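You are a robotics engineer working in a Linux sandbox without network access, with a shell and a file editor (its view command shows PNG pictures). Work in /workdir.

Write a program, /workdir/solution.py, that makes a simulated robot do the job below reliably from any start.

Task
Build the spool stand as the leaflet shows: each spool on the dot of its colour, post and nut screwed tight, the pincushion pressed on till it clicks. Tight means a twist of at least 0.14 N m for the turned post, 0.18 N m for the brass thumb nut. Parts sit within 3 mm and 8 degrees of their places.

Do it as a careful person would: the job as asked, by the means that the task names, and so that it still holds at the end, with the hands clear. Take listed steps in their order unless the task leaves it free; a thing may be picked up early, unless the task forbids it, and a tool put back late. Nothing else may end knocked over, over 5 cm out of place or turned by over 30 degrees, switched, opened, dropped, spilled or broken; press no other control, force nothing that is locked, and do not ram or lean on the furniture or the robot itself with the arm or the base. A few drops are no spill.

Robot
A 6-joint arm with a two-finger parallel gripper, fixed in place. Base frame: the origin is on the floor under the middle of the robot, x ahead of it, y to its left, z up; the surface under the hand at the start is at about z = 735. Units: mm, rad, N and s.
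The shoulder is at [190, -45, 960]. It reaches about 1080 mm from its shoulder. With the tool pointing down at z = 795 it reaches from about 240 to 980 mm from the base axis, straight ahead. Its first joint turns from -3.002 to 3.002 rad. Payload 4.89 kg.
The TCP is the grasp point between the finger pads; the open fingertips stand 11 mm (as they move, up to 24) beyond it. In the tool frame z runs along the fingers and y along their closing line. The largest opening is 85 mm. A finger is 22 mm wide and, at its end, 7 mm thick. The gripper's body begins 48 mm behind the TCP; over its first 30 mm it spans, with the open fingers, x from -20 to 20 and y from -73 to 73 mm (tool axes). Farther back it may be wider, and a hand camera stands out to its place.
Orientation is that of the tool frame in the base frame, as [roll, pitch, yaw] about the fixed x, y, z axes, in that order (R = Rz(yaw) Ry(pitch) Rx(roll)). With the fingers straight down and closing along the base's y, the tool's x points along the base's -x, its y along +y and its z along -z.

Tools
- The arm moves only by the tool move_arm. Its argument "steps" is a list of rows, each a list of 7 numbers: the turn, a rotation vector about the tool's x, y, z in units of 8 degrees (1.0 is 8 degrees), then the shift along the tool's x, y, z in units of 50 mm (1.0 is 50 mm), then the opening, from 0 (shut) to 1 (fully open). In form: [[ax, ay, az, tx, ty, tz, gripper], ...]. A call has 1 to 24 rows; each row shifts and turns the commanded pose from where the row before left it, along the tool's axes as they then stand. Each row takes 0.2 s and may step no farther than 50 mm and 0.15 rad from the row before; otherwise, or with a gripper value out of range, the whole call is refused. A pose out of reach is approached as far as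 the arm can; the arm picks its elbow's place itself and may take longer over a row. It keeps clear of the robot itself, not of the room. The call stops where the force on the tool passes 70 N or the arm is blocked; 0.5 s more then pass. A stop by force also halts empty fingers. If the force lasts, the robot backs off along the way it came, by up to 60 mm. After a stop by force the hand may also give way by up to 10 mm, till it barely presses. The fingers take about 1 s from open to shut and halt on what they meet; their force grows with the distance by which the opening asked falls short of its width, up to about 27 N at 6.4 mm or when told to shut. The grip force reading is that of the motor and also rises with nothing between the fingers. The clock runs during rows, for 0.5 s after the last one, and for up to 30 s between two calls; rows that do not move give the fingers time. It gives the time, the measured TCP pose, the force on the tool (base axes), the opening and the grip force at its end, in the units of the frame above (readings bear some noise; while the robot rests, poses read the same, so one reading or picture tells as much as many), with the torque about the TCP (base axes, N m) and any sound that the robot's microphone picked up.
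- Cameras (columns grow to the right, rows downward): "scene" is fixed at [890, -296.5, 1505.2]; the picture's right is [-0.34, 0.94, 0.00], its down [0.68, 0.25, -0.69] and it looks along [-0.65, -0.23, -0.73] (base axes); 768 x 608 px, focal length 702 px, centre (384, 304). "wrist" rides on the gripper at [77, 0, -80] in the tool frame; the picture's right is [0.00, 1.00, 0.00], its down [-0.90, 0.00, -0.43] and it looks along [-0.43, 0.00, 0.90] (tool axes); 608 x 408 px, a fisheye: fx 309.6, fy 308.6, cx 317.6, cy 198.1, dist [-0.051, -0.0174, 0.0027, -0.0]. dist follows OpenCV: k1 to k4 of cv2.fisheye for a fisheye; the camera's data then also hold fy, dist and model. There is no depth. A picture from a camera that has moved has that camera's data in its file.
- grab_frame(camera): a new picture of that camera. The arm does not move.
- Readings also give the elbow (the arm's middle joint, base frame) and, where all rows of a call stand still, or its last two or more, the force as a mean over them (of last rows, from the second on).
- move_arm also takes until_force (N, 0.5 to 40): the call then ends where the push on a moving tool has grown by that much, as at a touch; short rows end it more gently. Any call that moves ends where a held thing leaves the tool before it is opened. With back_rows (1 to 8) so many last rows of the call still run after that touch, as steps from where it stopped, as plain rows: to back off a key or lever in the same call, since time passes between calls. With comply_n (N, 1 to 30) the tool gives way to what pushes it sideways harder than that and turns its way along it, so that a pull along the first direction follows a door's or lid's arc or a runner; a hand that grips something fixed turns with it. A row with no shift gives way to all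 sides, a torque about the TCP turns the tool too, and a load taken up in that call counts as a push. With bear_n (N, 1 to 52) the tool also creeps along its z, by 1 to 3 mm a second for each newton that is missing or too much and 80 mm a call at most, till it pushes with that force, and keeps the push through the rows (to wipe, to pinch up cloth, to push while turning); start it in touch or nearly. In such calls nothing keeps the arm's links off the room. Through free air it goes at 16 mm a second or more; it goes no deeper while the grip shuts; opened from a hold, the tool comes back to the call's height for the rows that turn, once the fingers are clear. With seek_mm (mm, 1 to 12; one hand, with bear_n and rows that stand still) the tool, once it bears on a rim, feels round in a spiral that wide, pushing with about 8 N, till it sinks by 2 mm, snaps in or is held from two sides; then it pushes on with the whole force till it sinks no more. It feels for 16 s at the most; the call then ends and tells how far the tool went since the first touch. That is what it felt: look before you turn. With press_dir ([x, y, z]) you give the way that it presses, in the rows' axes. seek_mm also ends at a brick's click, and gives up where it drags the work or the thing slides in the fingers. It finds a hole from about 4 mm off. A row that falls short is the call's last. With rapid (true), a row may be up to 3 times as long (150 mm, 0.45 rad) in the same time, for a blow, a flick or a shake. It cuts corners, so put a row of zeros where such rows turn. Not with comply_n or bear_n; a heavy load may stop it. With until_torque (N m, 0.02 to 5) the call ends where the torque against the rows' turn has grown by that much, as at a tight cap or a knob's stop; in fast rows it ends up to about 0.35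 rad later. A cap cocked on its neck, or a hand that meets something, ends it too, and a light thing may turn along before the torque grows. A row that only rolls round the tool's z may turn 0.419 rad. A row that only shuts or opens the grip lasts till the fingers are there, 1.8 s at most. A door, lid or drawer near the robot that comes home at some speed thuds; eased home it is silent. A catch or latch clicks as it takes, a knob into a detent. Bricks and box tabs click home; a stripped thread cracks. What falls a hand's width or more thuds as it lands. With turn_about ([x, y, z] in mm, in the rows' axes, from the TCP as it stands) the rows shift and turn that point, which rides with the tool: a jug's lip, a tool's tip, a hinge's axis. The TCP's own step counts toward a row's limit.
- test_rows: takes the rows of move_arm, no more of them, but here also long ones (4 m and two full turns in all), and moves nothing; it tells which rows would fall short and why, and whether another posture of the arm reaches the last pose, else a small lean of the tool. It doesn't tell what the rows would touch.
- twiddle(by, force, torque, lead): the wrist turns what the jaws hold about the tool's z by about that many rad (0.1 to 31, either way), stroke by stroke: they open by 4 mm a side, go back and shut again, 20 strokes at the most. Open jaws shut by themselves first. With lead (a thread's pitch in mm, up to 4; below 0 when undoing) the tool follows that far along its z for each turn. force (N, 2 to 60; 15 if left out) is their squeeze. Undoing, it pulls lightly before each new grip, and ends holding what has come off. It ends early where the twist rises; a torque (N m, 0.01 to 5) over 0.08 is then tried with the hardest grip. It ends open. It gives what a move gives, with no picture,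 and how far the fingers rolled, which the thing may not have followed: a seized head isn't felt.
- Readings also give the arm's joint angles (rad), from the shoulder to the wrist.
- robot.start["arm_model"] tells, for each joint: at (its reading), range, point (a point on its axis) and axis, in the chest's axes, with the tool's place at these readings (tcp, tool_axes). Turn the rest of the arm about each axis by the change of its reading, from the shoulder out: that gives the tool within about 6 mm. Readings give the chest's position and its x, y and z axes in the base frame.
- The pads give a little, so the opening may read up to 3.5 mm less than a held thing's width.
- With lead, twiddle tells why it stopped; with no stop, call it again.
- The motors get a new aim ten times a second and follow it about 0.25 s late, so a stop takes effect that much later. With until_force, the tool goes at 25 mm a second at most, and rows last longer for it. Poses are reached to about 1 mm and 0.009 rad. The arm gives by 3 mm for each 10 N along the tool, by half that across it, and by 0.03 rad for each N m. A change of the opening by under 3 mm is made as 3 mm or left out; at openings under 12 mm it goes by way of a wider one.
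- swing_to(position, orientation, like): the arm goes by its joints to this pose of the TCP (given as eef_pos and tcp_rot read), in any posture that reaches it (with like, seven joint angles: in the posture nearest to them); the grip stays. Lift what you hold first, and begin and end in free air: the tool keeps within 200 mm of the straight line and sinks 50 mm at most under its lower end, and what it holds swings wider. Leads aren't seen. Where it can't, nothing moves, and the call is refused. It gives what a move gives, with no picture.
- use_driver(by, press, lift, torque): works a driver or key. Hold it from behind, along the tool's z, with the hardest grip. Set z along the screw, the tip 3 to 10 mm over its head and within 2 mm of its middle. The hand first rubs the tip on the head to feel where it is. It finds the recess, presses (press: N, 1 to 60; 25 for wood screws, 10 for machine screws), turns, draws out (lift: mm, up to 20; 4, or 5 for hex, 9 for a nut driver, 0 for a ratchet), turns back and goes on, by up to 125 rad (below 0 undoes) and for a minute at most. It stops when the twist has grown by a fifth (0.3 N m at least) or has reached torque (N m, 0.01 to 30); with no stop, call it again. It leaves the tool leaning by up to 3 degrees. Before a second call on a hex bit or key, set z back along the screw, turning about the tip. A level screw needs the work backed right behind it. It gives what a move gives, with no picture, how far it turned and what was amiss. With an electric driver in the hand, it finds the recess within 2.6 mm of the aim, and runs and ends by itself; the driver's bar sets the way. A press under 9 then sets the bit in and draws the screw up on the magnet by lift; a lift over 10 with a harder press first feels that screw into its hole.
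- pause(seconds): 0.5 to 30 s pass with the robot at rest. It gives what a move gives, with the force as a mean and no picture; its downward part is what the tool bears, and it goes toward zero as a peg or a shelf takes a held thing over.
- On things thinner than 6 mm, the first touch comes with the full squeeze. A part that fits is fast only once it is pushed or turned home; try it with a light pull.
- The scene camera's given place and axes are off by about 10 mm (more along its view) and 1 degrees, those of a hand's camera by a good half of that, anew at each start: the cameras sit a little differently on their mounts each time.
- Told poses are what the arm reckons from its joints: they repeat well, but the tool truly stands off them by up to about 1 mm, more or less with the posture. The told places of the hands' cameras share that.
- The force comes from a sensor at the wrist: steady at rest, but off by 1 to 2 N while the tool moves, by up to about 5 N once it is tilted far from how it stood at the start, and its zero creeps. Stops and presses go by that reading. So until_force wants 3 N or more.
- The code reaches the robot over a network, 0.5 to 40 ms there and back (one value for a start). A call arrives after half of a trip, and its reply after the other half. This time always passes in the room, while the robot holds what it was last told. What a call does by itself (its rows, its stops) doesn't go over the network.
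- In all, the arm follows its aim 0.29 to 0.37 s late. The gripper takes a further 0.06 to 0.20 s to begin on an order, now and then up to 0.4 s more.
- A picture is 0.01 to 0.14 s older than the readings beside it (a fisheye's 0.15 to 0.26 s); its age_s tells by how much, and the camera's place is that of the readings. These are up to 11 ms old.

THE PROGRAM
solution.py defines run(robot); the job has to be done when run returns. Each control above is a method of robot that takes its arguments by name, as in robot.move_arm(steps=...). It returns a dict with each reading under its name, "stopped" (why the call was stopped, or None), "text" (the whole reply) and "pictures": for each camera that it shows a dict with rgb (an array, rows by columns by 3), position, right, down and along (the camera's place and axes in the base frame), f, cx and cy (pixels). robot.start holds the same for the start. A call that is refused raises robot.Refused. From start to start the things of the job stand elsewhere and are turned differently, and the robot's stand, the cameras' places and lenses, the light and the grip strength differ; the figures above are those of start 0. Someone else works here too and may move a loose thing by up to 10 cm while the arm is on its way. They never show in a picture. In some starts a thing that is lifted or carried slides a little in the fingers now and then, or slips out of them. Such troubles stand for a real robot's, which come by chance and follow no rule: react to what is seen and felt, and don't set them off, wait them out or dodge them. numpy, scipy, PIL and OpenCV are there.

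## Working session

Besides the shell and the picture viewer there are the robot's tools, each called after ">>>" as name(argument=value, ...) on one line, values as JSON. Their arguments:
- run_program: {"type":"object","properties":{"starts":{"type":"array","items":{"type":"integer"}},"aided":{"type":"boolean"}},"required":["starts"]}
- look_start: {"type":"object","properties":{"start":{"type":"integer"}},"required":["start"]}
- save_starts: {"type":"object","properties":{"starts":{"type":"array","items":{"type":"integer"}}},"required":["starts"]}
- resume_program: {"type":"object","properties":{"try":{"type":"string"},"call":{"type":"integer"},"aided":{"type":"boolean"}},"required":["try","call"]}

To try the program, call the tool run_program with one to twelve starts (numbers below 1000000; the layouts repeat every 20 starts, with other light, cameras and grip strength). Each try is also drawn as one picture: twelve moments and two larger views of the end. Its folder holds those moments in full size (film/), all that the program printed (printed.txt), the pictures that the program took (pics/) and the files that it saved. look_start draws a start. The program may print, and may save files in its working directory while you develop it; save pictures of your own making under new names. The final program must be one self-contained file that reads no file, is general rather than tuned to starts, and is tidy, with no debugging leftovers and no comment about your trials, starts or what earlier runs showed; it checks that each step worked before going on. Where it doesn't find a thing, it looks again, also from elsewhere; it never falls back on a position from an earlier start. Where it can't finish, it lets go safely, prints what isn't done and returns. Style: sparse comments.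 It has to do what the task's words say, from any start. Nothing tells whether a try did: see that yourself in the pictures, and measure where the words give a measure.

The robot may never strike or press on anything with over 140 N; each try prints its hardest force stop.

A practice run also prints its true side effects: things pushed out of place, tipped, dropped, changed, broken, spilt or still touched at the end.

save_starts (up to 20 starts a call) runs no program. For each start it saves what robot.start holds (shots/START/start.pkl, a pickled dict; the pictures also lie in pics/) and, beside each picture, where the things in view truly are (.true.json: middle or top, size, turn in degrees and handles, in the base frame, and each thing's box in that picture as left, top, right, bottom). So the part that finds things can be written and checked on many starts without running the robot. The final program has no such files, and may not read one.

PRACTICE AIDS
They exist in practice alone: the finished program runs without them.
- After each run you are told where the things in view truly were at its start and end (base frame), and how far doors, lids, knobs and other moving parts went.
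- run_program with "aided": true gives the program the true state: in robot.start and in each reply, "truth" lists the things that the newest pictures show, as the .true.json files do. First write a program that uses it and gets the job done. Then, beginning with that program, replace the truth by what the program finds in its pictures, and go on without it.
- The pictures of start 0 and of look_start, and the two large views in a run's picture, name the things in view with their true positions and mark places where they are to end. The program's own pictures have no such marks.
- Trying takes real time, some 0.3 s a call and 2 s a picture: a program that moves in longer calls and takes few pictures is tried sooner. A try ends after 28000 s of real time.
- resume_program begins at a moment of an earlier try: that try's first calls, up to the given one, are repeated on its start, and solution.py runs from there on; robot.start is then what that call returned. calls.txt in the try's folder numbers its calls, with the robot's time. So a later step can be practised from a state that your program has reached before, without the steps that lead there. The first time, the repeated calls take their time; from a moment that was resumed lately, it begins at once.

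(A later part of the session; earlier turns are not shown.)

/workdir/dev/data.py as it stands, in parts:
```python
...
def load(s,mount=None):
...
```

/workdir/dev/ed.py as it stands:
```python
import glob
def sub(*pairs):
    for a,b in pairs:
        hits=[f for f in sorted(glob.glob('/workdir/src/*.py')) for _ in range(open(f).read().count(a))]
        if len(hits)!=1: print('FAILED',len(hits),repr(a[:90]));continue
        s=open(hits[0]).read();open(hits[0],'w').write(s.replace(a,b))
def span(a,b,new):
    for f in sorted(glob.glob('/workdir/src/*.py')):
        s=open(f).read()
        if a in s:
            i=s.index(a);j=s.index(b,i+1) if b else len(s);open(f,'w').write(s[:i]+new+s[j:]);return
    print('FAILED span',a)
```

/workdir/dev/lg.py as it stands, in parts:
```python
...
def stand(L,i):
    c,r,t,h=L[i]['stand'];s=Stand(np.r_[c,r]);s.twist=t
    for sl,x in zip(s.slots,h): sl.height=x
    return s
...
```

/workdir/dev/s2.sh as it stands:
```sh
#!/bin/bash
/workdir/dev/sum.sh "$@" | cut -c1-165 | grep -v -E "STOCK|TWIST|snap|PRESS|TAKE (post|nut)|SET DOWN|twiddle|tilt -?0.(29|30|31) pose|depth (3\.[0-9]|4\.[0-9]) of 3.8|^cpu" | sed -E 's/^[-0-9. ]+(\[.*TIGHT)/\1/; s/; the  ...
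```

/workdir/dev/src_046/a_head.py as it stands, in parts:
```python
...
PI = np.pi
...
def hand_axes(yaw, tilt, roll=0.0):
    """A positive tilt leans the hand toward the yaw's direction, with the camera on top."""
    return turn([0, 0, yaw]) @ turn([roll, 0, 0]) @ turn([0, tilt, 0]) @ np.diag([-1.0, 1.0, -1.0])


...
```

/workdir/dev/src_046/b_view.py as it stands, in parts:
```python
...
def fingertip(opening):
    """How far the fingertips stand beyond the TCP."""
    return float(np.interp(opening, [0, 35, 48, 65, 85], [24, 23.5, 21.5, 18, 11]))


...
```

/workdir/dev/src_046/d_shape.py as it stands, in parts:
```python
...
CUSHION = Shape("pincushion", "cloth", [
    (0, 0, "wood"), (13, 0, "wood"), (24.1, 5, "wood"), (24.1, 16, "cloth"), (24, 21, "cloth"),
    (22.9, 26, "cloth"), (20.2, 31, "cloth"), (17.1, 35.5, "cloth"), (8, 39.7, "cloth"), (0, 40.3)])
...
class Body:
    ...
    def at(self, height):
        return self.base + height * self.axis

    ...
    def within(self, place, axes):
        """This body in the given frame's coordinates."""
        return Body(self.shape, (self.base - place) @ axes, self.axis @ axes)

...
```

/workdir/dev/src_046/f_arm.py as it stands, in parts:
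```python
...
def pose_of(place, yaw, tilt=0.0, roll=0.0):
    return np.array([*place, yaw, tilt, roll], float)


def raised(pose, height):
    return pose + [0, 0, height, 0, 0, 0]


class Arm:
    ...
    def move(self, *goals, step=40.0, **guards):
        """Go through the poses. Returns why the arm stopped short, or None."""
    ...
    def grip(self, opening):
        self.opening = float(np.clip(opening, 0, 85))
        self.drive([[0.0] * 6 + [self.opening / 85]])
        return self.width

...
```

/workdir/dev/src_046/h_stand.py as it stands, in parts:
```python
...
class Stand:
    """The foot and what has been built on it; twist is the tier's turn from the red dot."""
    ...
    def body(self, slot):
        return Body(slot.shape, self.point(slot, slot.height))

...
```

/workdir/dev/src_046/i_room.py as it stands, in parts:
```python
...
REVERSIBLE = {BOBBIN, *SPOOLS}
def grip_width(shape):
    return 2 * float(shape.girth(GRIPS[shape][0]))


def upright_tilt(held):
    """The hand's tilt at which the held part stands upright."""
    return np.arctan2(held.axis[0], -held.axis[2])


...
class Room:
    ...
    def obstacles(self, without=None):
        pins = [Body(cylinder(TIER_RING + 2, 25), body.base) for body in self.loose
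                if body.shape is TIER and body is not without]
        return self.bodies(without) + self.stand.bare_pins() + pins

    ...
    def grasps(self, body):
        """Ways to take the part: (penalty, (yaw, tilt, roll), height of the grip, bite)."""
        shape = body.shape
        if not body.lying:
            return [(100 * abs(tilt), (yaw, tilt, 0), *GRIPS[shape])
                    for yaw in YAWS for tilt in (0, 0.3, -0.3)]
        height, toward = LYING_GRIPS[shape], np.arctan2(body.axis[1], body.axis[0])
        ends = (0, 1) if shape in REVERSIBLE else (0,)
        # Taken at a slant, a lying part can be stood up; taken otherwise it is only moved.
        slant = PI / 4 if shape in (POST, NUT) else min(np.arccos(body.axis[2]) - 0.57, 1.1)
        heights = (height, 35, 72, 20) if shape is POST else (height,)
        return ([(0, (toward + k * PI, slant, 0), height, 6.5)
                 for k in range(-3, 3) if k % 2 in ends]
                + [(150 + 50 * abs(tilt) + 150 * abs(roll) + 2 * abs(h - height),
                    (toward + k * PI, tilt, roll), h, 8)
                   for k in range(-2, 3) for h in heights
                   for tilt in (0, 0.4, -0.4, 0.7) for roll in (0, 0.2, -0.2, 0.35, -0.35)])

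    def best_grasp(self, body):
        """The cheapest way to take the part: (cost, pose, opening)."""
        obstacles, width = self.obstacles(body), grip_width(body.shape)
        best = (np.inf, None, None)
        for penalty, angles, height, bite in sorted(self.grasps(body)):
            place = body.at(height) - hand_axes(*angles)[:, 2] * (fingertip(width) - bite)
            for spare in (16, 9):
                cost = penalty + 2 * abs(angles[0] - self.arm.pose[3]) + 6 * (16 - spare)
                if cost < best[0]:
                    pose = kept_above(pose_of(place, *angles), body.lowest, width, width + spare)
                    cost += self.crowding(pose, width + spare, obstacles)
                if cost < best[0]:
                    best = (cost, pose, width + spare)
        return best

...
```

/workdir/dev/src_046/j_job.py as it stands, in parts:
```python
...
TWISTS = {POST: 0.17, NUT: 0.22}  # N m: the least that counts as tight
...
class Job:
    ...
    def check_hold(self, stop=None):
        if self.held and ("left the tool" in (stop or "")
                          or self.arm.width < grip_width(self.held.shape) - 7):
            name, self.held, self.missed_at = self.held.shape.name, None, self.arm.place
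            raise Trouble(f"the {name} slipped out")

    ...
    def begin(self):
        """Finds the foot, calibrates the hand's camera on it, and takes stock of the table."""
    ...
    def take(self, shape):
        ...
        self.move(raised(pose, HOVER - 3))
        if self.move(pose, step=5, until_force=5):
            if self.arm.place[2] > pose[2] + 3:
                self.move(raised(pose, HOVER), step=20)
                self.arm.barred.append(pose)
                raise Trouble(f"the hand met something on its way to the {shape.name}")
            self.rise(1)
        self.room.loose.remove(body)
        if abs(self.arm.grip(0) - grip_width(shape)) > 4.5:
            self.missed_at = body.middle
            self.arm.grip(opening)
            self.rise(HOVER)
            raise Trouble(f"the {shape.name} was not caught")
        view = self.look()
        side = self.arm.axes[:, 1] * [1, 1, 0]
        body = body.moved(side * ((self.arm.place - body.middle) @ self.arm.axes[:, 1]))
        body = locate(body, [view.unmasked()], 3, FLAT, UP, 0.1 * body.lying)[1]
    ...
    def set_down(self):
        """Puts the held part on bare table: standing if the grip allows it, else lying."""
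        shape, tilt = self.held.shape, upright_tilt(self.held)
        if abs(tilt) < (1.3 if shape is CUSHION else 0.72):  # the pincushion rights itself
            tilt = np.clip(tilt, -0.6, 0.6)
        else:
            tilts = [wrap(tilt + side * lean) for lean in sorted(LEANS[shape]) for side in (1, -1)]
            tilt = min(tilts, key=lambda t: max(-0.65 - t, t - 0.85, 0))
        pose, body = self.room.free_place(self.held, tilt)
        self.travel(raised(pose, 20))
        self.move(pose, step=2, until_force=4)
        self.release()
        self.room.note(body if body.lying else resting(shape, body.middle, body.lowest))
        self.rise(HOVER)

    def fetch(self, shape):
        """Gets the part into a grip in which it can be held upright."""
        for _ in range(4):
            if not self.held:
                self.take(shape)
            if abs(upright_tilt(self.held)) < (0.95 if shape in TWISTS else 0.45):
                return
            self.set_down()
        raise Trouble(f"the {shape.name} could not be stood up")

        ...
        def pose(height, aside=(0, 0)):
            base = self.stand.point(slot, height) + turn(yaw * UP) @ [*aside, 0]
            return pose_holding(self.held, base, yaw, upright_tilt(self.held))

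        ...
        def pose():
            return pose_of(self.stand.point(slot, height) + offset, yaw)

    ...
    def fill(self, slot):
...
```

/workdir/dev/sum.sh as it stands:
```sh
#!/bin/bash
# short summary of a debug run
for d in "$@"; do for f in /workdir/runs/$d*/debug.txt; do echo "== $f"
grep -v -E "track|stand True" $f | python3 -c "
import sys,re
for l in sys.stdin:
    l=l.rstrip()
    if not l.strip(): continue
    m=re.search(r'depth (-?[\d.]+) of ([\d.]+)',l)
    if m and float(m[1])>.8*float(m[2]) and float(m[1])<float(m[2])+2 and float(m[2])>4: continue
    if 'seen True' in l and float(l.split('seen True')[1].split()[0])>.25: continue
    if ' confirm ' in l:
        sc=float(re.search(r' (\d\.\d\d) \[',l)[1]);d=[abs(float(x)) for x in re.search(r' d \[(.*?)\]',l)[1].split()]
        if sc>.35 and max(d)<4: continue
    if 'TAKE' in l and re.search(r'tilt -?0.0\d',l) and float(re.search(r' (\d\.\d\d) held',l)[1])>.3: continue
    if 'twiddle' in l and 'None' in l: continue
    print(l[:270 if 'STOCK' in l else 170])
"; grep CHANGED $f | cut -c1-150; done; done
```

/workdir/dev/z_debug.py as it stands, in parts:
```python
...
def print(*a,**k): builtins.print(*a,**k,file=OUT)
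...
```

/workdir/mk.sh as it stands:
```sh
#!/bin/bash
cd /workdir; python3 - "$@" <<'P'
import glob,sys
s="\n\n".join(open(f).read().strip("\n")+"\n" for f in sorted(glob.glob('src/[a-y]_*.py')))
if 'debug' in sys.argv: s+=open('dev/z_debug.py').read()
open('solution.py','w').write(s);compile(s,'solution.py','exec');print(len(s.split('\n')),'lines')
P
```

>>> run_program(starts=[110,100,223,215], aided=true)

```text
start 110: the program ran to its end; ended at 1388 s after 889 calls; force stops 0; side effects: none; picture: runs/047_start110/film.png
truly, at the start (base frame, mm): red wooden spool middle [535.0, -414.0, 755.0], turned -101.0 degrees; orange wooden spool middle [518.0, -513.0, 755.0], turned -112.0 degrees; yellow wooden spool middle [496.0, -319.0, 755.0], turned 134.0 degrees; green wooden spool middle [468.0, -419.0, 755.0], turned -150.0 degrees; blue wooden spool middle [513.0, -647.0, 755.0], turned -86.0 degrees; purple wooden spool middle [317.0, -607.0, 755.0], turned 137.0 degrees; upper tier middle [156.0, -495.0, 747.0], turned -111.0 degrees; wound steel bobbin middle [372.0, -355.0, 741.0], turned 66.0 degrees; wound steel bobbin middle [594.0, -534.0, 741.0], turned 68.0 degrees; wound steel bobbin middle [268.0, -358.0, 741.0], turned -82.0 degrees; wound steel bobbin middle [313.0, -335.0, 741.0], turned -84.0 degrees; china thimble middle [39.0, -552.0, 747.0], turned 42.0 degrees; turned post middle [138.0, -646.0, 750.0], turned -11.0 degrees; brass thumb nut middle [178.0, -341.0, 749.0], turned 153.0 degrees; pincushion top middle [96.0, -373.0, 754.0], turned 76.0 degrees; stand foot middle [350.0, -485.0, 763.0], turned 180.0 degrees
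truly, at the end (base frame, mm): red wooden spool middle [352.0, -432.0, 779.0], turned -118.0 degrees; orange wooden spool middle [304.0, -458.0, 779.0], turned 7.0 degrees; yellow wooden spool middle [303.0, -514.0, 779.0], turned 78.0 degrees; green wooden spool middle [351.0, -540.0, 779.0], turned -91.0 degrees; blue wooden spool middle [399.0, -514.0, 779.0], turned -38.0 degrees; purple wooden spool middle [400.0, -459.0, 779.0], turned 121.0 degrees; upper tier middle [352.0, -486.0, 857.0], turned -37.0 degrees; wound steel bobbin middle [353.0, -444.0, 858.0], turned 95.0 degrees; wound steel bobbin middle [376.0, -520.0, 858.0], turned 133.0 degrees; wound steel bobbin middle [313.0, -473.0, 858.0], turned 8.0 degrees; wound steel bobbin middle [328.0, -520.0, 858.0], turned -12.0 degrees; china thimble middle [391.0, -473.0, 864.0], turned 56.0 degrees; turned post middle [352.0, -486.0, 820.0], turned 2.0 degrees; brass thumb nut middle [352.0, -486.0, 891.0], turned 86.0 degrees; pincushion top middle [352.0, -486.0, 924.0], turned -178.0 degrees; stand foot middle [352.0, -486.0, 763.0], turned 179.0 degrees
The spool stand is built. cpu 121

start 100: the program ran to its end; ended at 1290 s after 780 calls; force stops 0; side effects: none; picture: runs/047_start100/film.png
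truly, at the start (base frame, mm): red wooden spool middle [479.0, -517.0, 755.0], turned 24.0 degrees; orange wooden spool middle [318.0, -690.0, 755.0], turned 39.0 degrees; yellow wooden spool middle [494.0, -411.0, 755.0], turned 90.0 degrees; green wooden spool middle [466.0, -464.0, 755.0], turned 6.0 degrees; blue wooden spool middle [566.0, -421.0, 755.0], turned 162.0 degrees; purple wooden spool middle [497.0, -671.0, 755.0], turned 86.0 degrees; upper tier middle [159.0, -562.0, 747.0], turned -177.0 degrees; wound steel bobbin middle [613.0, -647.0, 741.0], turned 156.0 degrees; wound steel bobbin middle [412.0, -356.0, 741.0], turned -22.0 degrees; wound steel bobbin middle [240.0, -439.0, 741.0], turned -104.0 degrees; wound steel bobbin middle [537.0, -493.0, 741.0], turned 101.0 degrees; china thimble middle [187.0, -644.0, 747.0], turned 92.0 degrees; turned post middle [41.0, -641.0, 750.0], turned -29.0 degrees; brass thumb nut middle [304.0, -366.0, 749.0], turned 32.0 degrees; pincushion top middle [153.0, -380.0, 754.0], turned -91.0 degrees; lantern leaflet middle [-260.0, -834.0, 868.0], turned 180.0 degrees
truly, at the end (base frame, mm): red wooden spool middle [351.0, -479.0, 779.0], turned -103.0 degrees; orange wooden spool middle [302.0, -506.0, 779.0], turned 159.0 degrees; yellow wooden spool middle [302.0, -562.0, 779.0], turned 133.0 degrees; green wooden spool middle [348.0, -588.0, 779.0], turned 66.0 degrees; blue wooden spool middle [397.0, -563.0, 779.0], turned 176.0 degrees; purple wooden spool middle [398.0, -508.0, 779.0], turned 163.0 degrees; upper tier middle [349.0, -534.0, 857.0], turned 105.0 degrees; wound steel bobbin middle [323.0, -566.0, 858.0], turned -128.0 degrees; wound steel bobbin middle [311.0, -519.0, 858.0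], turned 57.0 degrees; wound steel bobbin middle [352.0, -492.0, 858.0], turned -90.0 degrees; wound steel bobbin middle [372.0, -569.0, 858.0], turned 156.0 degrees; china thimble middle [389.0, -523.0, 864.0], turned 174.0 degrees; turned post middle [350.0, -534.0, 820.0], turned 13.0 degrees; brass thumb nut middle [350.0, -534.0, 891.0], turned 99.0 degrees; pincushion top middle [350.0, -534.0, 924.0], turned 0.0 degrees; stand foot middle [350.0, -534.0, 763.0], turned 179.0 degrees
The spool stand is built. cpu 123

start 223: the program ran to its end; ended at 1231 s after 752 calls; force stops 0; side effects: none; picture: runs/047_start223/film.png
truly, at the start (base frame, mm): red wooden spool middle [454.0, -614.0, 755.0], turned -106.0 degrees; orange wooden spool middle [247.0, -319.0, 755.0], turned -1.0 degrees; yellow wooden spool middle [491.0, -483.0, 755.0], turned -117.0 degrees; green wooden spool middle [433.0, -396.0, 755.0], turned -106.0 degrees; blue wooden spool middle [430.0, -458.0, 755.0], turned 167.0 degrees; purple wooden spool middle [416.0, -557.0, 755.0], turned 2.0 degrees; upper tier middle [123.0, -520.0, 747.0], turned -105.0 degrees; wound steel bobbin middle [337.0, -339.0, 741.0], turned 85.0 degrees; wound steel bobbin middle [421.0, -343.0, 741.0], turned -53.0 degrees; wound steel bobbin middle [285.0, -360.0, 741.0], turned 175.0 degrees; wound steel bobbin middle [390.0, -300.0, 741.0], turned -55.0 degrees; china thimble middle [128.0, -404.0, 747.0], turned -177.0 degrees; turned post middle [230.0, -656.0, 750.0], turned 61.0 degrees; brass thumb nut middle [12.0, -315.0, 749.0], turned 125.0 degrees; pincushion top middle [91.0, -322.0, 754.0], turned 161.0 degrees; lantern leaflet middle [-310.0, -784.0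, 868.0], turned 180.0 degrees
truly, at the end (base frame, mm): red wooden spool middle [304.0, -429.0, 779.0], turned -121.0 degrees; orange wooden spool middle [255.0, -455.0, 779.0], turned 117.0 degrees; blue wooden spool middle [349.0, -513.0, 779.0], turned -144.0 degrees; purple wooden spool middle [350.0, -459.0, 779.0], turned 0.0 degrees; upper tier middle [302.0, -484.0, 857.0], turned 106.0 degrees; wound steel bobbin middle [303.0, -443.0, 858.0], turned 87.0 degrees; wound steel bobbin middle [277.0, -518.0, 858.0], turned 23.0 degrees; wound steel bobbin middle [263.0, -471.0, 858.0], turned -82.0 degrees; wound steel bobbin middle [325.0, -519.0, 858.0], turned 6.0 degrees; china thimble middle [342.0, -473.0, 864.0], turned -99.0 degrees; turned post middle [302.0, -484.0, 820.0], turned 8.0 degrees; brass thumb nut middle [302.0, -484.0, 891.0], turned 72.0 degrees; pincushion top middle [302.0, -484.0, 924.0], turned -92.0 degrees; stand foot middle [302.0, -484.0, 763.0], turned 178.0 degrees; spool stand leaflet middle [298.0, -781.0, 868.0], turned 177.0 degrees; grooved post middle [-65.0, -470.0, 806.0], turned 180.0 degrees
The spool stand is built. cpu 114

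start 215: the program ran to its end; ended at 1190 s after 703 calls; force stops 0; side effects: none; picture: runs/047_start215/film.png
truly, at the start (base frame, mm): red wooden spool middle [432.0, -462.0, 755.0], turned 31.0 degrees; orange wooden spool middle [489.0, -570.0, 755.0], turned -22.0 degrees; yellow wooden spool middle [304.0, -759.0, 755.0], turned 87.0 degrees; green wooden spool middle [227.0, -726.0, 755.0], turned 44.0 degrees; blue wooden spool middle [531.0, -511.0, 755.0], turned -179.0 degrees; purple wooden spool middle [506.0, -705.0, 755.0], turned -44.0 degrees; upper tier middle [110.0, -582.0, 747.0], turned 98.0 degrees; wound steel bobbin middle [431.0, -662.0, 741.0], turned -75.0 degrees; wound steel bobbin middle [212.0, -447.0, 741.0], turned 136.0 degrees; wound steel bobbin middle [363.0, -700.0, 741.0], turned -34.0 degrees; wound steel bobbin middle [408.0, -574.0, 741.0], turned -125.0 degrees; china thimble middle [319.0, -429.0, 747.0], turned 175.0 degrees; turned post middle [18.0, -807.0, 750.0], turned 159.0 degrees; brass thumb nut middle [148.0, -716.0, 749.0], turned 80.0 degrees; pincushion top middle [122.0, -425.0, 754.0], turned 109.0 degrees; grooved post middle [-65.0, -570.0, 806.0], turned 180.0 degrees
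truly, at the end (base frame, mm): red wooden spool middle [302.0, -530.0, 779.0], turned 75.0 degrees; orange wooden spool middle [254.0, -557.0, 779.0], turned 36.0 degrees; yellow wooden spool middle [253.0, -611.0, 779.0], turned -138.0 degrees; blue wooden spool middle [349.0, -612.0, 779.0], turned -135.0 degrees; purple wooden spool middle [348.0, -558.0, 779.0], turned -44.0 degrees; upper tier middle [301.0, -585.0, 857.0], turned -107.0 degrees; wound steel bobbin middle [277.0, -619.0, 858.0], turned -30.0 degrees; wound steel bobbin middle [300.0, -544.0, 858.0], turned 136.0 degrees; wound steel bobbin middle [326.0, -618.0, 858.0], turned 41.0 degrees; wound steel bobbin middle [262.0, -572.0, 858.0], turned 11.0 degrees; china thimble middle [340.0, -570.0, 864.0], turned -125.0 degrees; turned post middle [301.0, -585.0, 820.0], turned 14.0 degrees; brass thumb nut middle [301.0, -585.0, 891.0], turned 102.0 degrees; pincushion top middle [301.0, -585.0, 924.0], turned -135.0 degrees; stand foot middle [301.0, -585.0, 763.0], turned 180.0 degrees; spool stand leaflet middle [349.0, -903.0, 868.0], turned 175.0 degrees
The spool stand is built. cpu 103
```

```bash
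cd /workdir; dev/s2.sh 047; echo; grep -h TWIST runs/047_start100/debug.txt; grep -n "yellow" runs/047_start110/debug.txt | cut -c1-190
```

```text
== /workdir/runs/047_start100/debug.txt
[150s p20]  depth -0.6 of 5.5 F [-0.1, -1.2, 1.7] off [-0.7 -0.2  6.1]
[150s p20]    stop: stopped in row 2: it sank and bears again, or is held from two sides
[350s p24] TIGHT 0.34
[365s p27]    stop: stopped in row 2: the held thing left the tool
red spool: the red spool slipped out
[399s p32] TAKE red spool w 30.0 0.36 held [ 9.7 -0.  32.1] tilt -0.57 pose [0.6 1.  0. ]
[409s p32]   TOUCH [-0.7 -0.3  1.2] [0.4, -2.5, -0.5] [ 0.8 -0.6 -0. ]
upper tier: the upper tier is not where it was
[705s p77]  depth 10.9 of 35.3 F [-0.1, -0.7, 0.1] off [ 0.7 -0.2 24.4]
[705s p77]    stop: stopped in row 2: it sank and bears again, or is held from two sides
[1059s p97] TIGHT 0.37
The spool stand is built.
[633s p65]   track near 0.57 free 0.58 [-0.9  0.   3.3] 1deg slid 0.57 2.4 CHANGED  err[ 0.7 -0.5 -1.2] tilt1
== /workdir/runs/047_start110/debug.txt
[114s p15]   TOUCH [ 0.5  0.4 -0.2] [-0.4, -0.4, 0.8] [-0.3  0.  -0. ]
[376s p23] TIGHT 0.38
[468s p38]    stop: stopped in row 4: the held thing left the tool
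yellow spool: the yellow spool slipped out
[502s p43]    stop: stopped in row 4: the held thing left the tool
yellow spool: the yellow spool slipped out
[536s p48]    stop: stopped in row 4: the held thing left the tool
yellow spool: the yellow spool slipped out
[569s p53] TAKE yellow spool w 30.0 0.51 held [-17.1   0.1  15.9] tilt 1.57 pose [-0.2 -0.  -0. ]
[584s p54]  confirm yellow spool 0.35 [ 509.9 -504.8  749.1] lean 1.6 d [-0.  1.  0.]  err[-0.1  0.2  0.1] tilt90
[591s p55] TAKE yellow spool w 30.0 0.38 held [12.1  0.3 35.1] tilt -0.57 pose [-0.3  1.   0. ]
[788s p84]  depth 10.9 of 35.3 F [0.0, -1.1, 0.3] off [-0.5  0.3 24.4]
[788s p84]    stop: stopped in row 2: it sank and bears again, or is held from two sides
-0.00 0.15 0.16 0.20 0.20 0.17 0.17 0.20 0.20 0.18 0.19 0.25 0.25 0.24 0.22 0.22 0.22 0.20 0.19 0.18 0.18 0.17 0.12 0.14 0.20 0.23 0.26 0.29 0.30 0.35 [1154s p100] T
[1304s p127]  seen True 0.24 [-0.1  0.1  0. ]  err[-0.5  0.5 -0.8] tilt0
The spool stand is built.
[138s p19]   track near 0.20 free 0.39 [ 7.  0. 10.] 2deg slid 0.36 8.2 CHANGED  err[-0.8  1.3 -1.9] tilt0
[1250s p119]   track near 0.18 free 0.19 [-4.5  0.   2.2] 4deg slid 0.18 -2.9 CHANGED  err[-1.2  0.6  0.1] tilt0
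== /workdir/runs/047_start215/debug.txt
[336s p23] TIGHT 0.32
[606s p65]  depth 10.5 of 35.3 F [-0.7, -0.3, 0.2] off [-0.  -0.6 24.8]
[606s p65]    stop: stopped in row 2: it sank and bears again, or is held from two sides
[952s p85] TIGHT 0.35
[1172s p124]  depth 2.0 of 9.0 F [-1.3, 0.7, -0.2] off [0.1 0.3 7. ]
[1172s p124]    stop: stopped in row 2: it sank and bears again, or is held from two sides
The spool stand is built.
[518s p51]   track near 0.59 free 0.63 [-1.8 -0.   2.4] 4deg slid 0.60 1.0 CHANGED  err[ 0.8  0.3 -2.6] tilt0
[522s p52]   track near 0.62 free 0.65 [-0.5  0.  -0.7] 2deg slid 0.61 -1.3 CHANGED  err[ 0.7 -0.3 -1.7] tilt0
[614s p66]   track near 0.28 free 0.42 [-1.4 -0.   0.1] 1deg slid 0.28 -1.3 CHANGED  err[ 0.8  1.5 -0.9] tilt0
== /workdir/runs/047_start223/debug.txt
[114s p15]   TOUCH [ 1.4 -1.   0.9] [-0.5, -0.2, 1.2] [-0.3 -0.4 -0. ]
[121s p16]  confirm post 0.53 [ 242.  -600.2  750.2] lean 1.6 d [1.5 4.1 0. ]  err[-0.   0.8  0.2] tilt90
[341s p23] TIGHT 0.42
upper tier: the upper tier is not where it was
[996s p94] TIGHT 0.37
[1214s p133]  depth 1.4 of 9.0 F [-0.4, 0.2, 0.7] off [ 0.7 -0.4  7.6]
[1214s p133]    stop: stopped in row 2: it sank and bears again, or is held from two sides
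The spool stand is built.

[721s p81] TWIST 21.1 [20.0]
[735s p83] TWIST 2.7 [2.0]
[748s p85] TWIST -1.2 [-2.0]
[762s p87] TWIST 1.3 [0.0]
[801s p95] TWIST 1.3 [0.0]
[1066s p100] TWIST -3.0 [-4.0]
43:[460s p37]  confirm yellow spool 0.63 [ 494.9 -319.1  754.4] lean 0.0 d [-0.5 -0.4  0. ]  err[-1.1 -0.1 -0.6] tilt0
44:[467s p38] TAKE yellow spool w 29.6 0.51 held [-0.3 -0.1 40.2] tilt 0.00 pose [-0.  0. -0.]
46:yellow spool: the yellow spool slipped out
48:[494s p42]  confirm yellow spool 0.65 [ 485.9 -329.1  754.4] lean 0.0 d [-0.1  0.2  0. ]  err[-1.1 -0.1 -0.6] tilt0
49:[501s p43] TAKE yellow spool w 29.6 0.59 held [-0.3  0.1 40.5] tilt 0.01 pose [0.3 0.  0. ]
51:yellow spool: the yellow spool slipped out
53:[528s p47]  confirm yellow spool 0.66 [ 462.2 -353.6  754.4] lean 0.0 d [-0.1  0.4  0. ]  err[-0.8  0.4 -0.6] tilt0
54:[534s p48] TAKE yellow spool w 29.2 0.58 held [ 0.4  0.2 40. ] tilt 0.00 pose [ 0.3  0.  -0. ]
56:yellow spool: the yellow spool slipped out
58:[562s p52]  confirm yellow spool 0.57 [ 416.  -365.3  749.1] lean 1.6 d [-0.5  0.4  0. ]  err[-1.   0.7  0.1] tilt90
59:[569s p53] TAKE yellow spool w 30.0 0.51 held [-17.1   0.1  15.9] tilt 1.57 pose [-0.2 -0.  -0. ]
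61:[584s p54]  confirm yellow spool 0.35 [ 509.9 -504.8  749.1] lean 1.6 d [-0.  1.  0.]  err[-0.1  0.2  0.1] tilt90
62:[591s p55] TAKE yellow spool w 30.0 0.38 held [12.1  0.3 35.1] tilt -0.57 pose [-0.3  1.   0. ]
64:[607s p56]  confirm yellow spool 0.68 [ 509.6 -506.1  754.4] lean 0.0 d [-0.3 -0.3  0. ] 
65:[613s p57] TAKE yellow spool w 30.0 0.51 held [-1.   0.3 40.6] tilt 0.00 pose [-0.8  0.   0. ]
```

```bash
cd /workdir; cat > dev/t_yaw.py <<'P'
import sys,glob,pickle,re
for d in sys.argv[1:]:
  for f in sorted(glob.glob(f'/workdir/runs/{d}*/log.pkl')):
    L=pickle.load(open(f,'rb'));out=[];last=None
    for i,e in enumerate(L):
        if not e['stand'] or not e['truth']: continue
        h=e['stand'][3];y={t['name'].split()[-1]:t['yaw'] for t in e['truth']}
        if h[0] is None or h[0]>0.1 or h[9] is not None: continue
        if h[1] is not None and h[8] is None: continue
        cur=(y.get('foot'),y.get('post'))+((y.get('tier'),y.get('nut'),h[8]) if h[8] else ())
        if cur!=last: out.append(f"p{i+1}:"+','.join('-' if v is None else '%.0f'%v for v in cur));last=cur
    try: txt=open(f.replace('log.pkl','debug.txt')).read()
    except: txt=open(f.replace('log.pkl','printed.txt')).read()
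    print(f.split('/')[-2],' '.join(out),[(len(a.split()),b) for a,b in re.findall(r'^([-0-9. ]+)\[.*TIGHT (\S+)',txt,re.M)])
P
python3 dev/t_yaw.py 036 037 047; grep -h -E "TIGHT|twiddle" runs/047_start110/debug.txt runs/047_start100/debug.txt| cut -c1-220
```

```text
047_start100 p24:179,29 p25:179,14 p93:180,14,108,105,117 p97:179,24,115,112,109 p98:179,13,104,99,109 [(14, '0.34'), (18, '0.37')]
047_start110 p23:180,20 p24:180,3 p96:-180,3,-36,104,117 p100:-180,15,-24,104,109 p101:179,2,-37,86,109 [(24, '0.38'), (30, '0.35')]
047_start215 p23:-180,32 p24:-180,15 p81:180,15,-107,120,117 p85:180,29,-93,118,109 p86:180,14,-107,102,109 [(14, '0.32'), (13, '0.35')]
047_start223 p23:180,26 p24:179,9 p88:179,9,108,79,117 p91:179,9,107,79,117 p94:179,22,120,88,109 p95:178,8,106,72,109 [(15, '0.42'), (14, '0.37')]
[157s p22] twiddle 18.326 None [350.4, -486.0, 847.5]
[227s p22] twiddle 6.301 the twist at the wrist rose to the torque asked for [350.4, -486.5, 847.7]
-0.00 0.13 0.15 0.16 0.16 0.18 0.19 0.19 0.19 0.21 0.21 0.21 0.22 0.22 0.24 0.24 0.22 0.20 0.18 0.09 0.14 0.19 0.27 0.37 [376s p23] TIGHT 0.38
[862s p99] twiddle 18.326 None [350.9, -486.4, 908.7]
[929s p99] twiddle 15.708 None [350.8, -485.8, 907.6]
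[994s p99] twiddle 3.526 the twist at the wrist rose to the torque asked for [351.0, -485.7, 907.2]
-0.00 0.15 0.16 0.20 0.20 0.17 0.17 0.20 0.20 0.18 0.19 0.25 0.25 0.24 0.22 0.22 0.22 0.20 0.19 0.18 0.18 0.17 0.12 0.14 0.20 0.23 0.26 0.29 0.30 0.35 [1154s p100] TIGHT 0.35
[169s p23] twiddle 18.326 None [349.4, -533.9, 846.8]
[238s p23] twiddle 6.301 the twist at the wrist rose to the torque asked for [349.0, -534.2, 846.3]
-0.00 0.10 0.11 0.15 0.15 0.16 0.20 0.21 0.22 0.20 0.20 0.23 0.22 0.34 [350s p24] TIGHT 0.34
[808s p96] twiddle 18.326 None [348.6, -533.9, 905.9]
[876s p96] twiddle 15.708 None [349.0, -534.1, 903.7]
[944s p96] twiddle 3.159 the twist at the wrist rose to the torque asked for [349.1, -533.9, 903.4]
-0.01 0.15 0.15 0.16 0.18 0.18 0.17 0.15 0.17 0.17 0.19 0.09 0.13 0.18 0.20 0.26 0.31 0.36 [1059s p97] TIGHT 0.37
```

```bash
cd /workdir; awk '$2>395 && $2<560{printf "%s:%s%s ", $1, $2, substr($4,1,1)}' runs/038_start110/calls.txt
```

```text
209:395.5m 210:396.9m 211:397.9p 212:397.9g 213:399.2m 214:404.7m 215:407.9m 216:409.2m 217:410.2p 218:410.2g 219:411.7m 220:412.7m 221:413.8p 222:413.8g 223:415.1m 224:417.4m 225:418.2m 226:419.2p 227:419.2g 228:420.3m 229:423.1m 230:424.4m 231:425.4p 232:425.4g 233:426.6m 234:428.3m 235:429.1m 236:434.6m 237:435.6m 238:436.5m 239:437.5p 240:437.5g 241:438.4m 242:441.4m 243:442.4p 244:442.5g 245:443.4m 246:446.6m 247:447.6p 248:447.6g 249:450.3t 250:454.0m 251:454.8m 252:455.8p 253:455.8g 254:458.0m 255:459.4m 256:460.2m 257:461.3p 258:461.3g 259:462.6t 260:463.5m 261:464.9m 262:465.7m 263:466.7p 264:466.8g 265:469.5m 266:471.7m 267:472.7m 268:473.4t 269:474.3m 270:475.7m 271:476.5m 272:477.5p 273:477.6g 274:478.8t 275:479.6m 276:482.2m 277:483.5m 278:485.0m 279:486.4m 280:487.4p 281:487.4g 282:489.5m 283:492.3m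 284:493.5m 285:495.0m 286:497.0m 287:498.0p 288:498.0g 289:500.4m 290:501.3m 291:502.3p 292:502.3g 293:504.1m 294:507.0m 295:508.2m 296:509.2p 297:509.2g 298:511.1m 299:512.5m 300:513.4m 301:516.6m 302:517.8m 303:519.0m 304:519.1t 305:520.3m 306:521.1m 307:522.2p 308:522.2g 309:522.7t 310:523.6m 311:526.4m 312:527.6m 313:528.6p 314:528.7g 315:530.1m 316:533.5m 317:534.4m 318:537.2m 319:538.2m 320:539.4m 321:541.0m 322:542.6m 323:543.7p 324:543.7g 325:544.8m 326:547.6m 327:549.0m 328:550.0p 329:550.1g 330:551.5m 331:555.0m 332:556.2m 333:557.2p 334:557.2g 335:558.3m 336:559.8m 
```

```bash
cd /workdir; cat > solution.py <<'P'
def run(robot):
    print(robot.start["text"][:900])
    for cam in ("wrist", "scene"):
        robot.grab_frame(camera=cam)
    print(robot.pause(seconds=1)["text"][:300])
P
```

```text
(no output)
```

>>> resume_program(try="038_start110", call=255, aided=true)

```text
start 110: the program ran to its end; ended at 461 s after 3 calls; force stops 0; side effects: none; picture: runs/048_start110/film.png
truly, at the start (base frame, mm): red wooden spool middle [535.0, -414.0, 755.0], turned -101.0 degrees; orange wooden spool middle [518.0, -513.0, 755.0], turned -112.0 degrees; yellow wooden spool middle [496.0, -319.0, 755.0], turned 134.0 degrees; green wooden spool middle [468.0, -419.0, 755.0], turned -150.0 degrees; blue wooden spool middle [513.0, -647.0, 755.0], turned -86.0 degrees; purple wooden spool middle [317.0, -607.0, 755.0], turned 137.0 degrees; upper tier middle [156.0, -495.0, 747.0], turned -111.0 degrees; wound steel bobbin middle [372.0, -355.0, 741.0], turned 66.0 degrees; wound steel bobbin middle [594.0, -534.0, 741.0], turned 68.0 degrees; wound steel bobbin middle [268.0, -358.0, 741.0], turned -82.0 degrees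; wound steel bobbin middle [313.0, -335.0, 741.0], turned -84.0 degrees; china thimble middle [39.0, -552.0, 747.0], turned 42.0 degrees; turned post middle [138.0, -646.0, 750.0], turned -11.0 degrees; brass thumb nut middle [178.0, -341.0, 749.0], turned 153.0 degrees; pincushion top middle [96.0, -373.0, 754.0], turned 76.0 degrees; stand foot middle [350.0, -485.0, 763.0], turned 180.0 degrees
truly, at the end (base frame, mm): red wooden spool middle [351.0, -430.0, 779.0], turned -130.0 degrees; orange wooden spool middle [303.0, -457.0, 779.0], turned 7.0 degrees; yellow wooden spool middle [424.0, -415.0, 749.0], turned 9.0 degrees; green wooden spool middle [468.0, -420.0, 755.0], turned -145.0 degrees; blue wooden spool middle [513.0, -647.0, 755.0], turned -86.0 degrees; purple wooden spool middle [317.0, -607.0, 755.0], turned 137.0 degrees; upper tier middle [156.0, -495.0, 747.0], turned -111.0 degrees; wound steel bobbin middle [372.0, -355.0, 741.0], turned 66.0 degrees; wound steel bobbin middle [594.0, -534.0, 741.0], turned 68.0 degrees; wound steel bobbin middle [268.0, -358.0, 741.0], turned -82.0 degrees; china thimble middle [39.0, -552.0, 747.0], turned 42.0 degrees; turned post middle [350.0, -485.0, 820.0], turned 15.0 degrees; brass thumb nut middle [178.0, -341.0, 749.0], turned 153.0 degrees; pincushion top middle [96.0, -373.0, 754.0], turned 76.0 degrees; stand foot middle [350.0, -485.0, 763.0], turned 180.0 degrees; spool stand leaflet middle [280.0, -801.0, 868.0], turned -176.0 degrees
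time_s: 459.4
eef_pos: [427.7, -407.2, 831.8]
tcp_rot: [2.691, -0.653, -1.122]
force: [-0.4, -0.3, 0.3]
torque: [0.04, -0.01, 0.03]
gripper_width: 38.0
grasp_force: 0.0
joint angles: [-0.826, 0.553, 0.0, 2.217, 3.276, 2.185, -2.854]
elbow: [215.9, -159.0, 1322.1]
joints allow a turn about the tool's z of: [5.76, -0.175]
chest position: [-0.1, 0.0, 960.0]
chest axes: [[1.0, 0.0, 0.0], [0.0, 1.0, 0.0], [0.0, 0.0, 1.0]]
time_s: 461.0
eef_pos: [427.6, -407.7, 831.6]
tcp_rot: [2.693, -0.653, -1.124]
force: [-0.9, -0.3, 0.3]
mean force: [-0.7, -0.35, 0.3]
torque: [0.04, -0.06, 0.08]
gripper_width: 38.0
grasp_force: 0.1
joint angles: [-0.827, 0.553, 0.0, 2.218, 3.278, 2.183, -2.854]
elbow: [216.1, -160.1, 1321.9]
chest
```

```bash
cd /workdir; ./mk.sh; ls runs/048_start110/pics; python3 - <<'P'
import cv2,glob,numpy as np
fs=sorted(glob.glob('/workdir/runs/048_start110/pics/*.png'))
w=cv2.imread([f for f in fs if 'wrist' in f][-1]);s=cv2.imread([f for f in fs if 'scene' in f][-1])
s=cv2.resize(s[200:500,200:520],None,fx=1.36,fy=1.36)
cv2.imwrite('/workdir/dev/a.png',np.hstack([w,s[:408]]))
P
```

```text
1859 lines
287_wrist.json
287_wrist.png
288_scene.json
288_scene.png
```

View /workdir/dev/a.png

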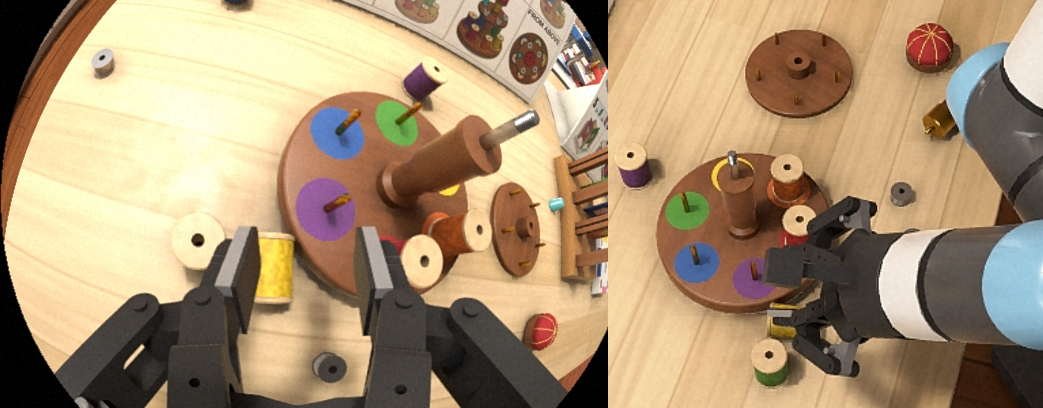

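```bash
cd /workdir; cat > solution.py <<'P'
def run(robot):
    print(robot.start["text"][:160])
    for cam in ("wrist", "scene"):
        robot.grab_frame(camera=cam)
P
```

```text
(no output)
```

>>> resume_program(try="038_start110", call=276, aided=true)

```text
start 110: the program ran to its end; ended at 482 s after 2 calls; force stops 0; side effects: none; picture: runs/049_start110/film.png
truly, at the start (base frame, mm): red wooden spool middle [535.0, -414.0, 755.0], turned -101.0 degrees; orange wooden spool middle [518.0, -513.0, 755.0], turned -112.0 degrees; yellow wooden spool middle [496.0, -319.0, 755.0], turned 134.0 degrees; green wooden spool middle [468.0, -419.0, 755.0], turned -150.0 degrees; blue wooden spool middle [513.0, -647.0, 755.0], turned -86.0 degrees; purple wooden spool middle [317.0, -607.0, 755.0], turned 137.0 degrees; upper tier middle [156.0, -495.0, 747.0], turned -111.0 degrees; wound steel bobbin middle [372.0, -355.0, 741.0], turned 66.0 degrees; wound steel bobbin middle [594.0, -534.0, 741.0], turned 68.0 degrees; wound steel bobbin middle [268.0, -358.0, 741.0], turned -82.0 degrees; wound steel bobbin middle [313.0, -335.0, 741.0], turned -84.0 degrees; china thimble middle [39.0, -552.0, 747.0], turned 42.0 degrees; turned post middle [138.0, -646.0, 750.0], turned -11.0 degrees; brass thumb nut middle [178.0, -341.0, 749.0], turned 153.0 degrees; pincushion top middle [96.0, -373.0, 754.0], turned 76.0 degrees; stand foot middle [350.0, -485.0, 763.0], turned 180.0 degrees
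truly, at the end (base frame, mm): red wooden spool middle [351.0, -430.0, 779.0], turned -130.0 degrees; orange wooden spool middle [303.0, -457.0, 779.0], turned 7.0 degrees; yellow wooden spool middle [424.0, -415.0, 749.0], turned 9.0 degrees; green wooden spool middle [471.0, -422.0, 755.0], turned -143.0 degrees; blue wooden spool middle [513.0, -647.0, 755.0], turned -86.0 degrees; purple wooden spool middle [317.0, -607.0, 755.0], turned 137.0 degrees; upper tier middle [156.0, -495.0, 747.0], turned -111.0 degrees; wound steel bobbin middle [372.0, -355.0, 741.0], turned 66.0 degrees; wound steel bobbin middle [594.0, -534.0, 741.0], turned 68.0 degrees; wound steel bobbin middle [268.0, -358.0, 741.0], turned -82.0 degrees; wound steel bobbin middle [313.0, -335.0, 741.0], turned -84.0 degrees; china thimble middle [39.0, -552.0, 747.0], turned 42.0 degrees; turned post middle [350.0, -485.0, 820.0], turned 15.0 degrees; brass thumb nut middle [178.0, -341.0, 749.0], turned 153.0 degrees; pincushion top middle [96.0, -373.0, 754.0], turned 76.0 degrees; stand foot middle [350.0, -485.0, 763.0], turned 180.0 degrees
time_s: 482.2
eef_pos: [422.0, -404.0, 772.2]
tcp_rot: [3.136, -0.995, -1.396]
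force: [-0.8, -0.1, 0.7]
torque: [0.05, 0.01, 0.09]
gripper_width: 38.0
grasp_for
```

```bash
cd /workdir; ./mk.sh; python3 - <<'P'
import cv2,glob,numpy as np
d=sorted(glob.glob('/workdir/runs/*_start110'))[-1];print(d)
fs=sorted(glob.glob(d+'/pics/*.png'))
w=cv2.imread([f for f in fs if 'wrist' in f][-1]);s=cv2.imread([f for f in fs if 'scene' in f][-1])
s=cv2.resize(s[330:530,230:450],None,fx=2.04,fy=2.04)
cv2.imwrite('/workdir/dev/a.png',np.hstack([w,s[:408]]))
P
```

```text
1859 lines
/workdir/runs/049_start110
```

View /workdir/dev/a.png

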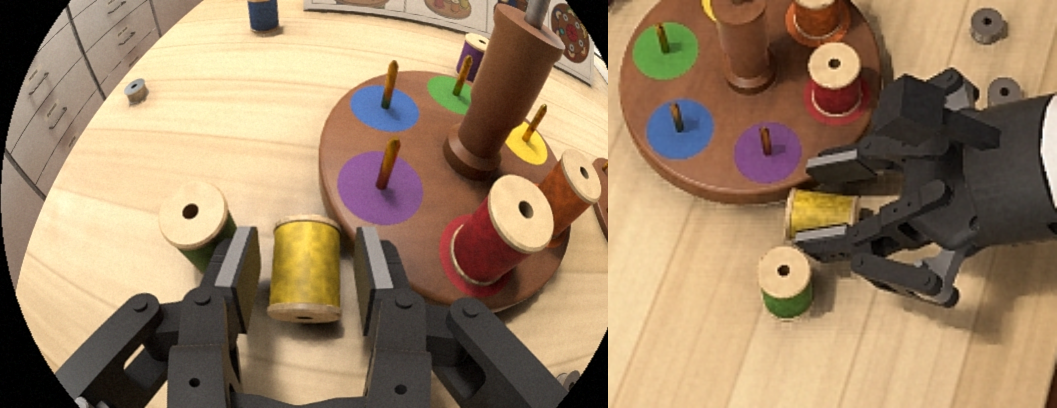

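```bash
cd /workdir/dev; cat > e14.py <<'E'
from ed import *
sub(('''def upright_tilt(held):
''','''def endwise(held):
    """Whether the fingers are on the part's two ends."""
    return abs(held.axis[1]) > 0.7


def held_width(held):
    return held.shape.height if endwise(held) else grip_width(held.shape)


def upright_tilt(held):
'''),
("""                   for tilt in (0, 0.4, -0.4, 0.7) for roll in (0, 0.2, -0.2, 0.35, -0.35)])
""","""                   for tilt in (0, 0.4, -0.4, 0.7) for roll in (0, 0.2, -0.2, 0.35, -0.35)]
                + [(170 + 50 * abs(tilt), (toward + (k + 0.5) * PI, tilt, 0), shape.height / 2, 8)
                   for k in range(-3, 2) for tilt in (0, 0.4, -0.4) if shape in REVERSIBLE])
"""),
("""        obstacles, width = self.obstacles(body), grip_width(body.shape)
        best = (np.inf, None, None)
        for penalty, angles, height, bite in sorted(self.grasps(body)):
            place = body.at(height) - hand_axes(*angles)[:, 2] * (fingertip(width) - bite)
""","""        obstacles, best = self.obstacles(body), (np.inf, None, None)
        for penalty, angles, height, bite in sorted(self.grasps(body)):
            axes = hand_axes(*angles)
            width = held_width(body.within(0, axes))
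            place = body.at(height) - axes[:, 2] * (fingertip(width) - bite)
"""),
("or self.arm.width < grip_width(self.held.shape) - 7):","or self.arm.width < held_width(self.held) - 7):"),
("if abs(self.arm.grip(0) - grip_width(shape)) > 4.5:","if abs(self.arm.grip(0) - held_width(body.within(0, self.arm.axes))) > 4.5:"),
("""        if abs(tilt) < (1.3 if shape is CUSHION else 0.72):  # the pincushion rights itself
""","""        if endwise(self.held):
            tilt = 0
        elif abs(tilt) < (1.3 if shape is CUSHION else 0.72):  # the pincushion rights itself
"""),
("""            if abs(upright_tilt(self.held)) < (0.95 if shape in TWISTS else 0.45):
""","""            limit = 0.95 if shape in TWISTS else 0.45
            if abs(upright_tilt(self.held)) < limit and not endwise(self.held):
"""),
)
E
python3 e14.py; cd ..; ./mk.sh debug; cat >> solution.py <<'P'

_si=Stand.__init__
def _sj(s,f):
    _si(s,f)
    for sl in s.slots[:3]: sl.height=sl.seat;sl.done=True
Stand.__init__=_sj
def _build(j):
    j.arm.move(raised(j.arm.pose,200)); j.arm.move(pose_of(j.arm.place,j.arm.pose[3]))
    j.begin()
    for slot in j.stand.slots[3:5]:
        for attempt in range(6):
            try: j.fill(slot);break
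            except Trouble as t: print(t)
Job.build=_build
P
```

```text
1950 lines
```

>>> resume_program(try="038_start110", call=255, aided=true)

```text
start 110: the program ran to its end; ended at 459 s after 0 calls; force stops 0; side effects: none; picture: runs/050_start110/film.png
truly, at the start (base frame, mm): red wooden spool middle [535.0, -414.0, 755.0], turned -101.0 degrees; orange wooden spool middle [518.0, -513.0, 755.0], turned -112.0 degrees; yellow wooden spool middle [496.0, -319.0, 755.0], turned 134.0 degrees; green wooden spool middle [468.0, -419.0, 755.0], turned -150.0 degrees; blue wooden spool middle [513.0, -647.0, 755.0], turned -86.0 degrees; purple wooden spool middle [317.0, -607.0, 755.0], turned 137.0 degrees; upper tier middle [156.0, -495.0, 747.0], turned -111.0 degrees; wound steel bobbin middle [372.0, -355.0, 741.0], turned 66.0 degrees; wound steel bobbin middle [594.0, -534.0, 741.0], turned 68.0 degrees; wound steel bobbin middle [268.0, -358.0, 741.0], turned -82.0 degrees; wound steel bobbin middle [313.0, -335.0, 741.0], turned -84.0 degrees; china thimble middle [39.0, -552.0, 747.0], turned 42.0 degrees; turned post middle [138.0, -646.0, 750.0], turned -11.0 degrees; brass thumb nut middle [178.0, -341.0, 749.0], turned 153.0 degrees; pincushion top middle [96.0, -373.0, 754.0], turned 76.0 degrees; stand foot middle [350.0, -485.0, 763.0], turned 180.0 degrees
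truly, at the end (base frame, mm): red wooden spool middle [351.0, -430.0, 779.0], turned -130.0 degrees; orange wooden spool middle [303.0, -457.0, 779.0], turned 7.0 degrees; yellow wooden spool middle [424.0, -415.0, 749.0], turned 9.0 degrees; green wooden spool middle [468.0, -420.0, 755.0], turned -145.0 degrees; blue wooden spool middle [513.0, -647.0, 755.0], turned -86.0 degrees; purple wooden spool middle [317.0, -607.0, 755.0], turned 137.0 degrees; upper tier middle [156.0, -495.0, 747.0], turned -111.0 degrees; wound steel bobbin middle [372.0, -355.0, 741.0], turned 66.0 degrees; wound steel bobbin middle [594.0, -534.0, 741.0], turned 68.0 degrees; wound steel bobbin middle [268.0, -358.0, 741.0], turned -82.0 degrees; china thimble middle [39.0, -552.0, 747.0], turned 42.0 degrees; turned post middle [350.0, -485.0, 820.0], turned 15.0 degrees; brass thumb nut middle [178.0, -341.0, 749.0], turned 153.0 degrees; pincushion top middle [96.0, -373.0, 754.0], turned 76.0 degrees; stand foot middle [350.0, -485.0, 763.0], turned 180.0 degrees; spool stand leaflet middle [280.0, -801.0, 868.0], turned -176.0 degrees
 cpu 0
```

```bash
cd /workdir; ./mk.sh; grep -v -E "track|stand True" runs/050_start110/debug.txt | cut -c1-200
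```

```text
1874 lines
Traceback (most recent call last):
  File "solution.py", line 1946, in run
    try: _run(Spy(robot))
         ~~~~^^^^^^^^^^^^
  File "solution.py", line 1866, in run
    job = Job(robot)
  File "solution.py", line 1941, in _i
    def _i(s,r): JOB[0]=s;_init(s,r)
                          ~~~~~^^^^^
  File "solution.py", line 1334, in __init__
    place, axes = View(robot.start["pictures"]["wrist"]).told
                       ~~~~~~~~~~~~~~~~~~~~~~~^^^^^^^^^
KeyError: 'wrist'

cpu 0
```

```bash
cd /workdir; cat > dev/h_resume.py <<'P'

_si=Stand.__init__
def _sj(s,f):
    _si(s,f)
    for sl in s.slots[:3]: sl.height=sl.seat;sl.done=True
Stand.__init__=_sj
def _build(j):
    j.arm.move(raised(j.arm.pose,200)); j.arm.move(pose_of(j.arm.place,j.arm.pose[3]))
    j.begin()
    for slot in j.stand.slots[3:5]:
        for attempt in range(6):
            try: j.fill(slot);break
            except Trouble as t: print(t)
Job.build=_build
_run2=run
def run(robot):
    robot.pause(seconds=0.5)
    robot.start['pictures']={c:robot.grab_frame(camera=c)['pictures'][c] for c in ('scene','wrist')}
    robot.start.update({k:v for k,v in robot.pause(seconds=0.5).items() if k in('eef_pos','tcp_rot','joint angles')})
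    _run2(robot)
P
./mk.sh debug; cat dev/h_resume.py >> solution.py
```

```text
1950 lines
```

>>> resume_program(try="038_start110", call=255, aided=true)

```text
start 110: the program ran to its end; ended at 689 s after 140 calls; force stops 0; side effects: none; picture: runs/051_start110/film.png
truly, at the start (base frame, mm): red wooden spool middle [535.0, -414.0, 755.0], turned -101.0 degrees; orange wooden spool middle [518.0, -513.0, 755.0], turned -112.0 degrees; yellow wooden spool middle [496.0, -319.0, 755.0], turned 134.0 degrees; green wooden spool middle [468.0, -419.0, 755.0], turned -150.0 degrees; blue wooden spool middle [513.0, -647.0, 755.0], turned -86.0 degrees; purple wooden spool middle [317.0, -607.0, 755.0], turned 137.0 degrees; upper tier middle [156.0, -495.0, 747.0], turned -111.0 degrees; wound steel bobbin middle [372.0, -355.0, 741.0], turned 66.0 degrees; wound steel bobbin middle [594.0, -534.0, 741.0], turned 68.0 degrees; wound steel bobbin middle [268.0, -358.0, 741.0], turned -82.0 degrees; wound steel bobbin middle [313.0, -335.0, 741.0], turned -84.0 degrees; china thimble middle [39.0, -552.0, 747.0], turned 42.0 degrees; turned post middle [138.0, -646.0, 750.0], turned -11.0 degrees; brass thumb nut middle [178.0, -341.0, 749.0], turned 153.0 degrees; pincushion top middle [96.0, -373.0, 754.0], turned 76.0 degrees; stand foot middle [350.0, -485.0, 763.0], turned 180.0 degrees
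truly, at the end (base frame, mm): red wooden spool middle [351.0, -430.0, 779.0], turned -130.0 degrees; orange wooden spool middle [303.0, -457.0, 779.0], turned 7.0 degrees; yellow wooden spool middle [302.0, -513.0, 779.0], turned -10.0 degrees; green wooden spool middle [350.0, -539.0, 779.0], turned -85.0 degrees; blue wooden spool middle [513.0, -647.0, 755.0], turned -86.0 degrees; purple wooden spool middle [317.0, -607.0, 755.0], turned 137.0 degrees; upper tier middle [156.0, -495.0, 747.0], turned -111.0 degrees; wound steel bobbin middle [372.0, -355.0, 741.0], turned 66.0 degrees; wound steel bobbin middle [594.0, -534.0, 741.0], turned 68.0 degrees; wound steel bobbin middle [268.0, -358.0, 741.0], turned -82.0 degrees; wound steel bobbin middle [313.0, -335.0, 741.0], turned -84.0 degrees; china thimble middle [39.0, -552.0, 747.0], turned 42.0 degrees; turned post middle [350.0, -485.0, 820.0], turned 15.0 degrees; brass thumb nut middle [178.0, -341.0, 749.0], turned 153.0 degrees; pincushion top middle [96.0, -373.0, 754.0], turned 76.0 degrees; stand foot middle [350.0, -485.0, 763.0], turned 180.0 degrees
Not done: blue spool, purple spool, upper tier, nut, bobbin, bobbin, bobbin, bobbin, thimble, pincushion cpu 65
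```

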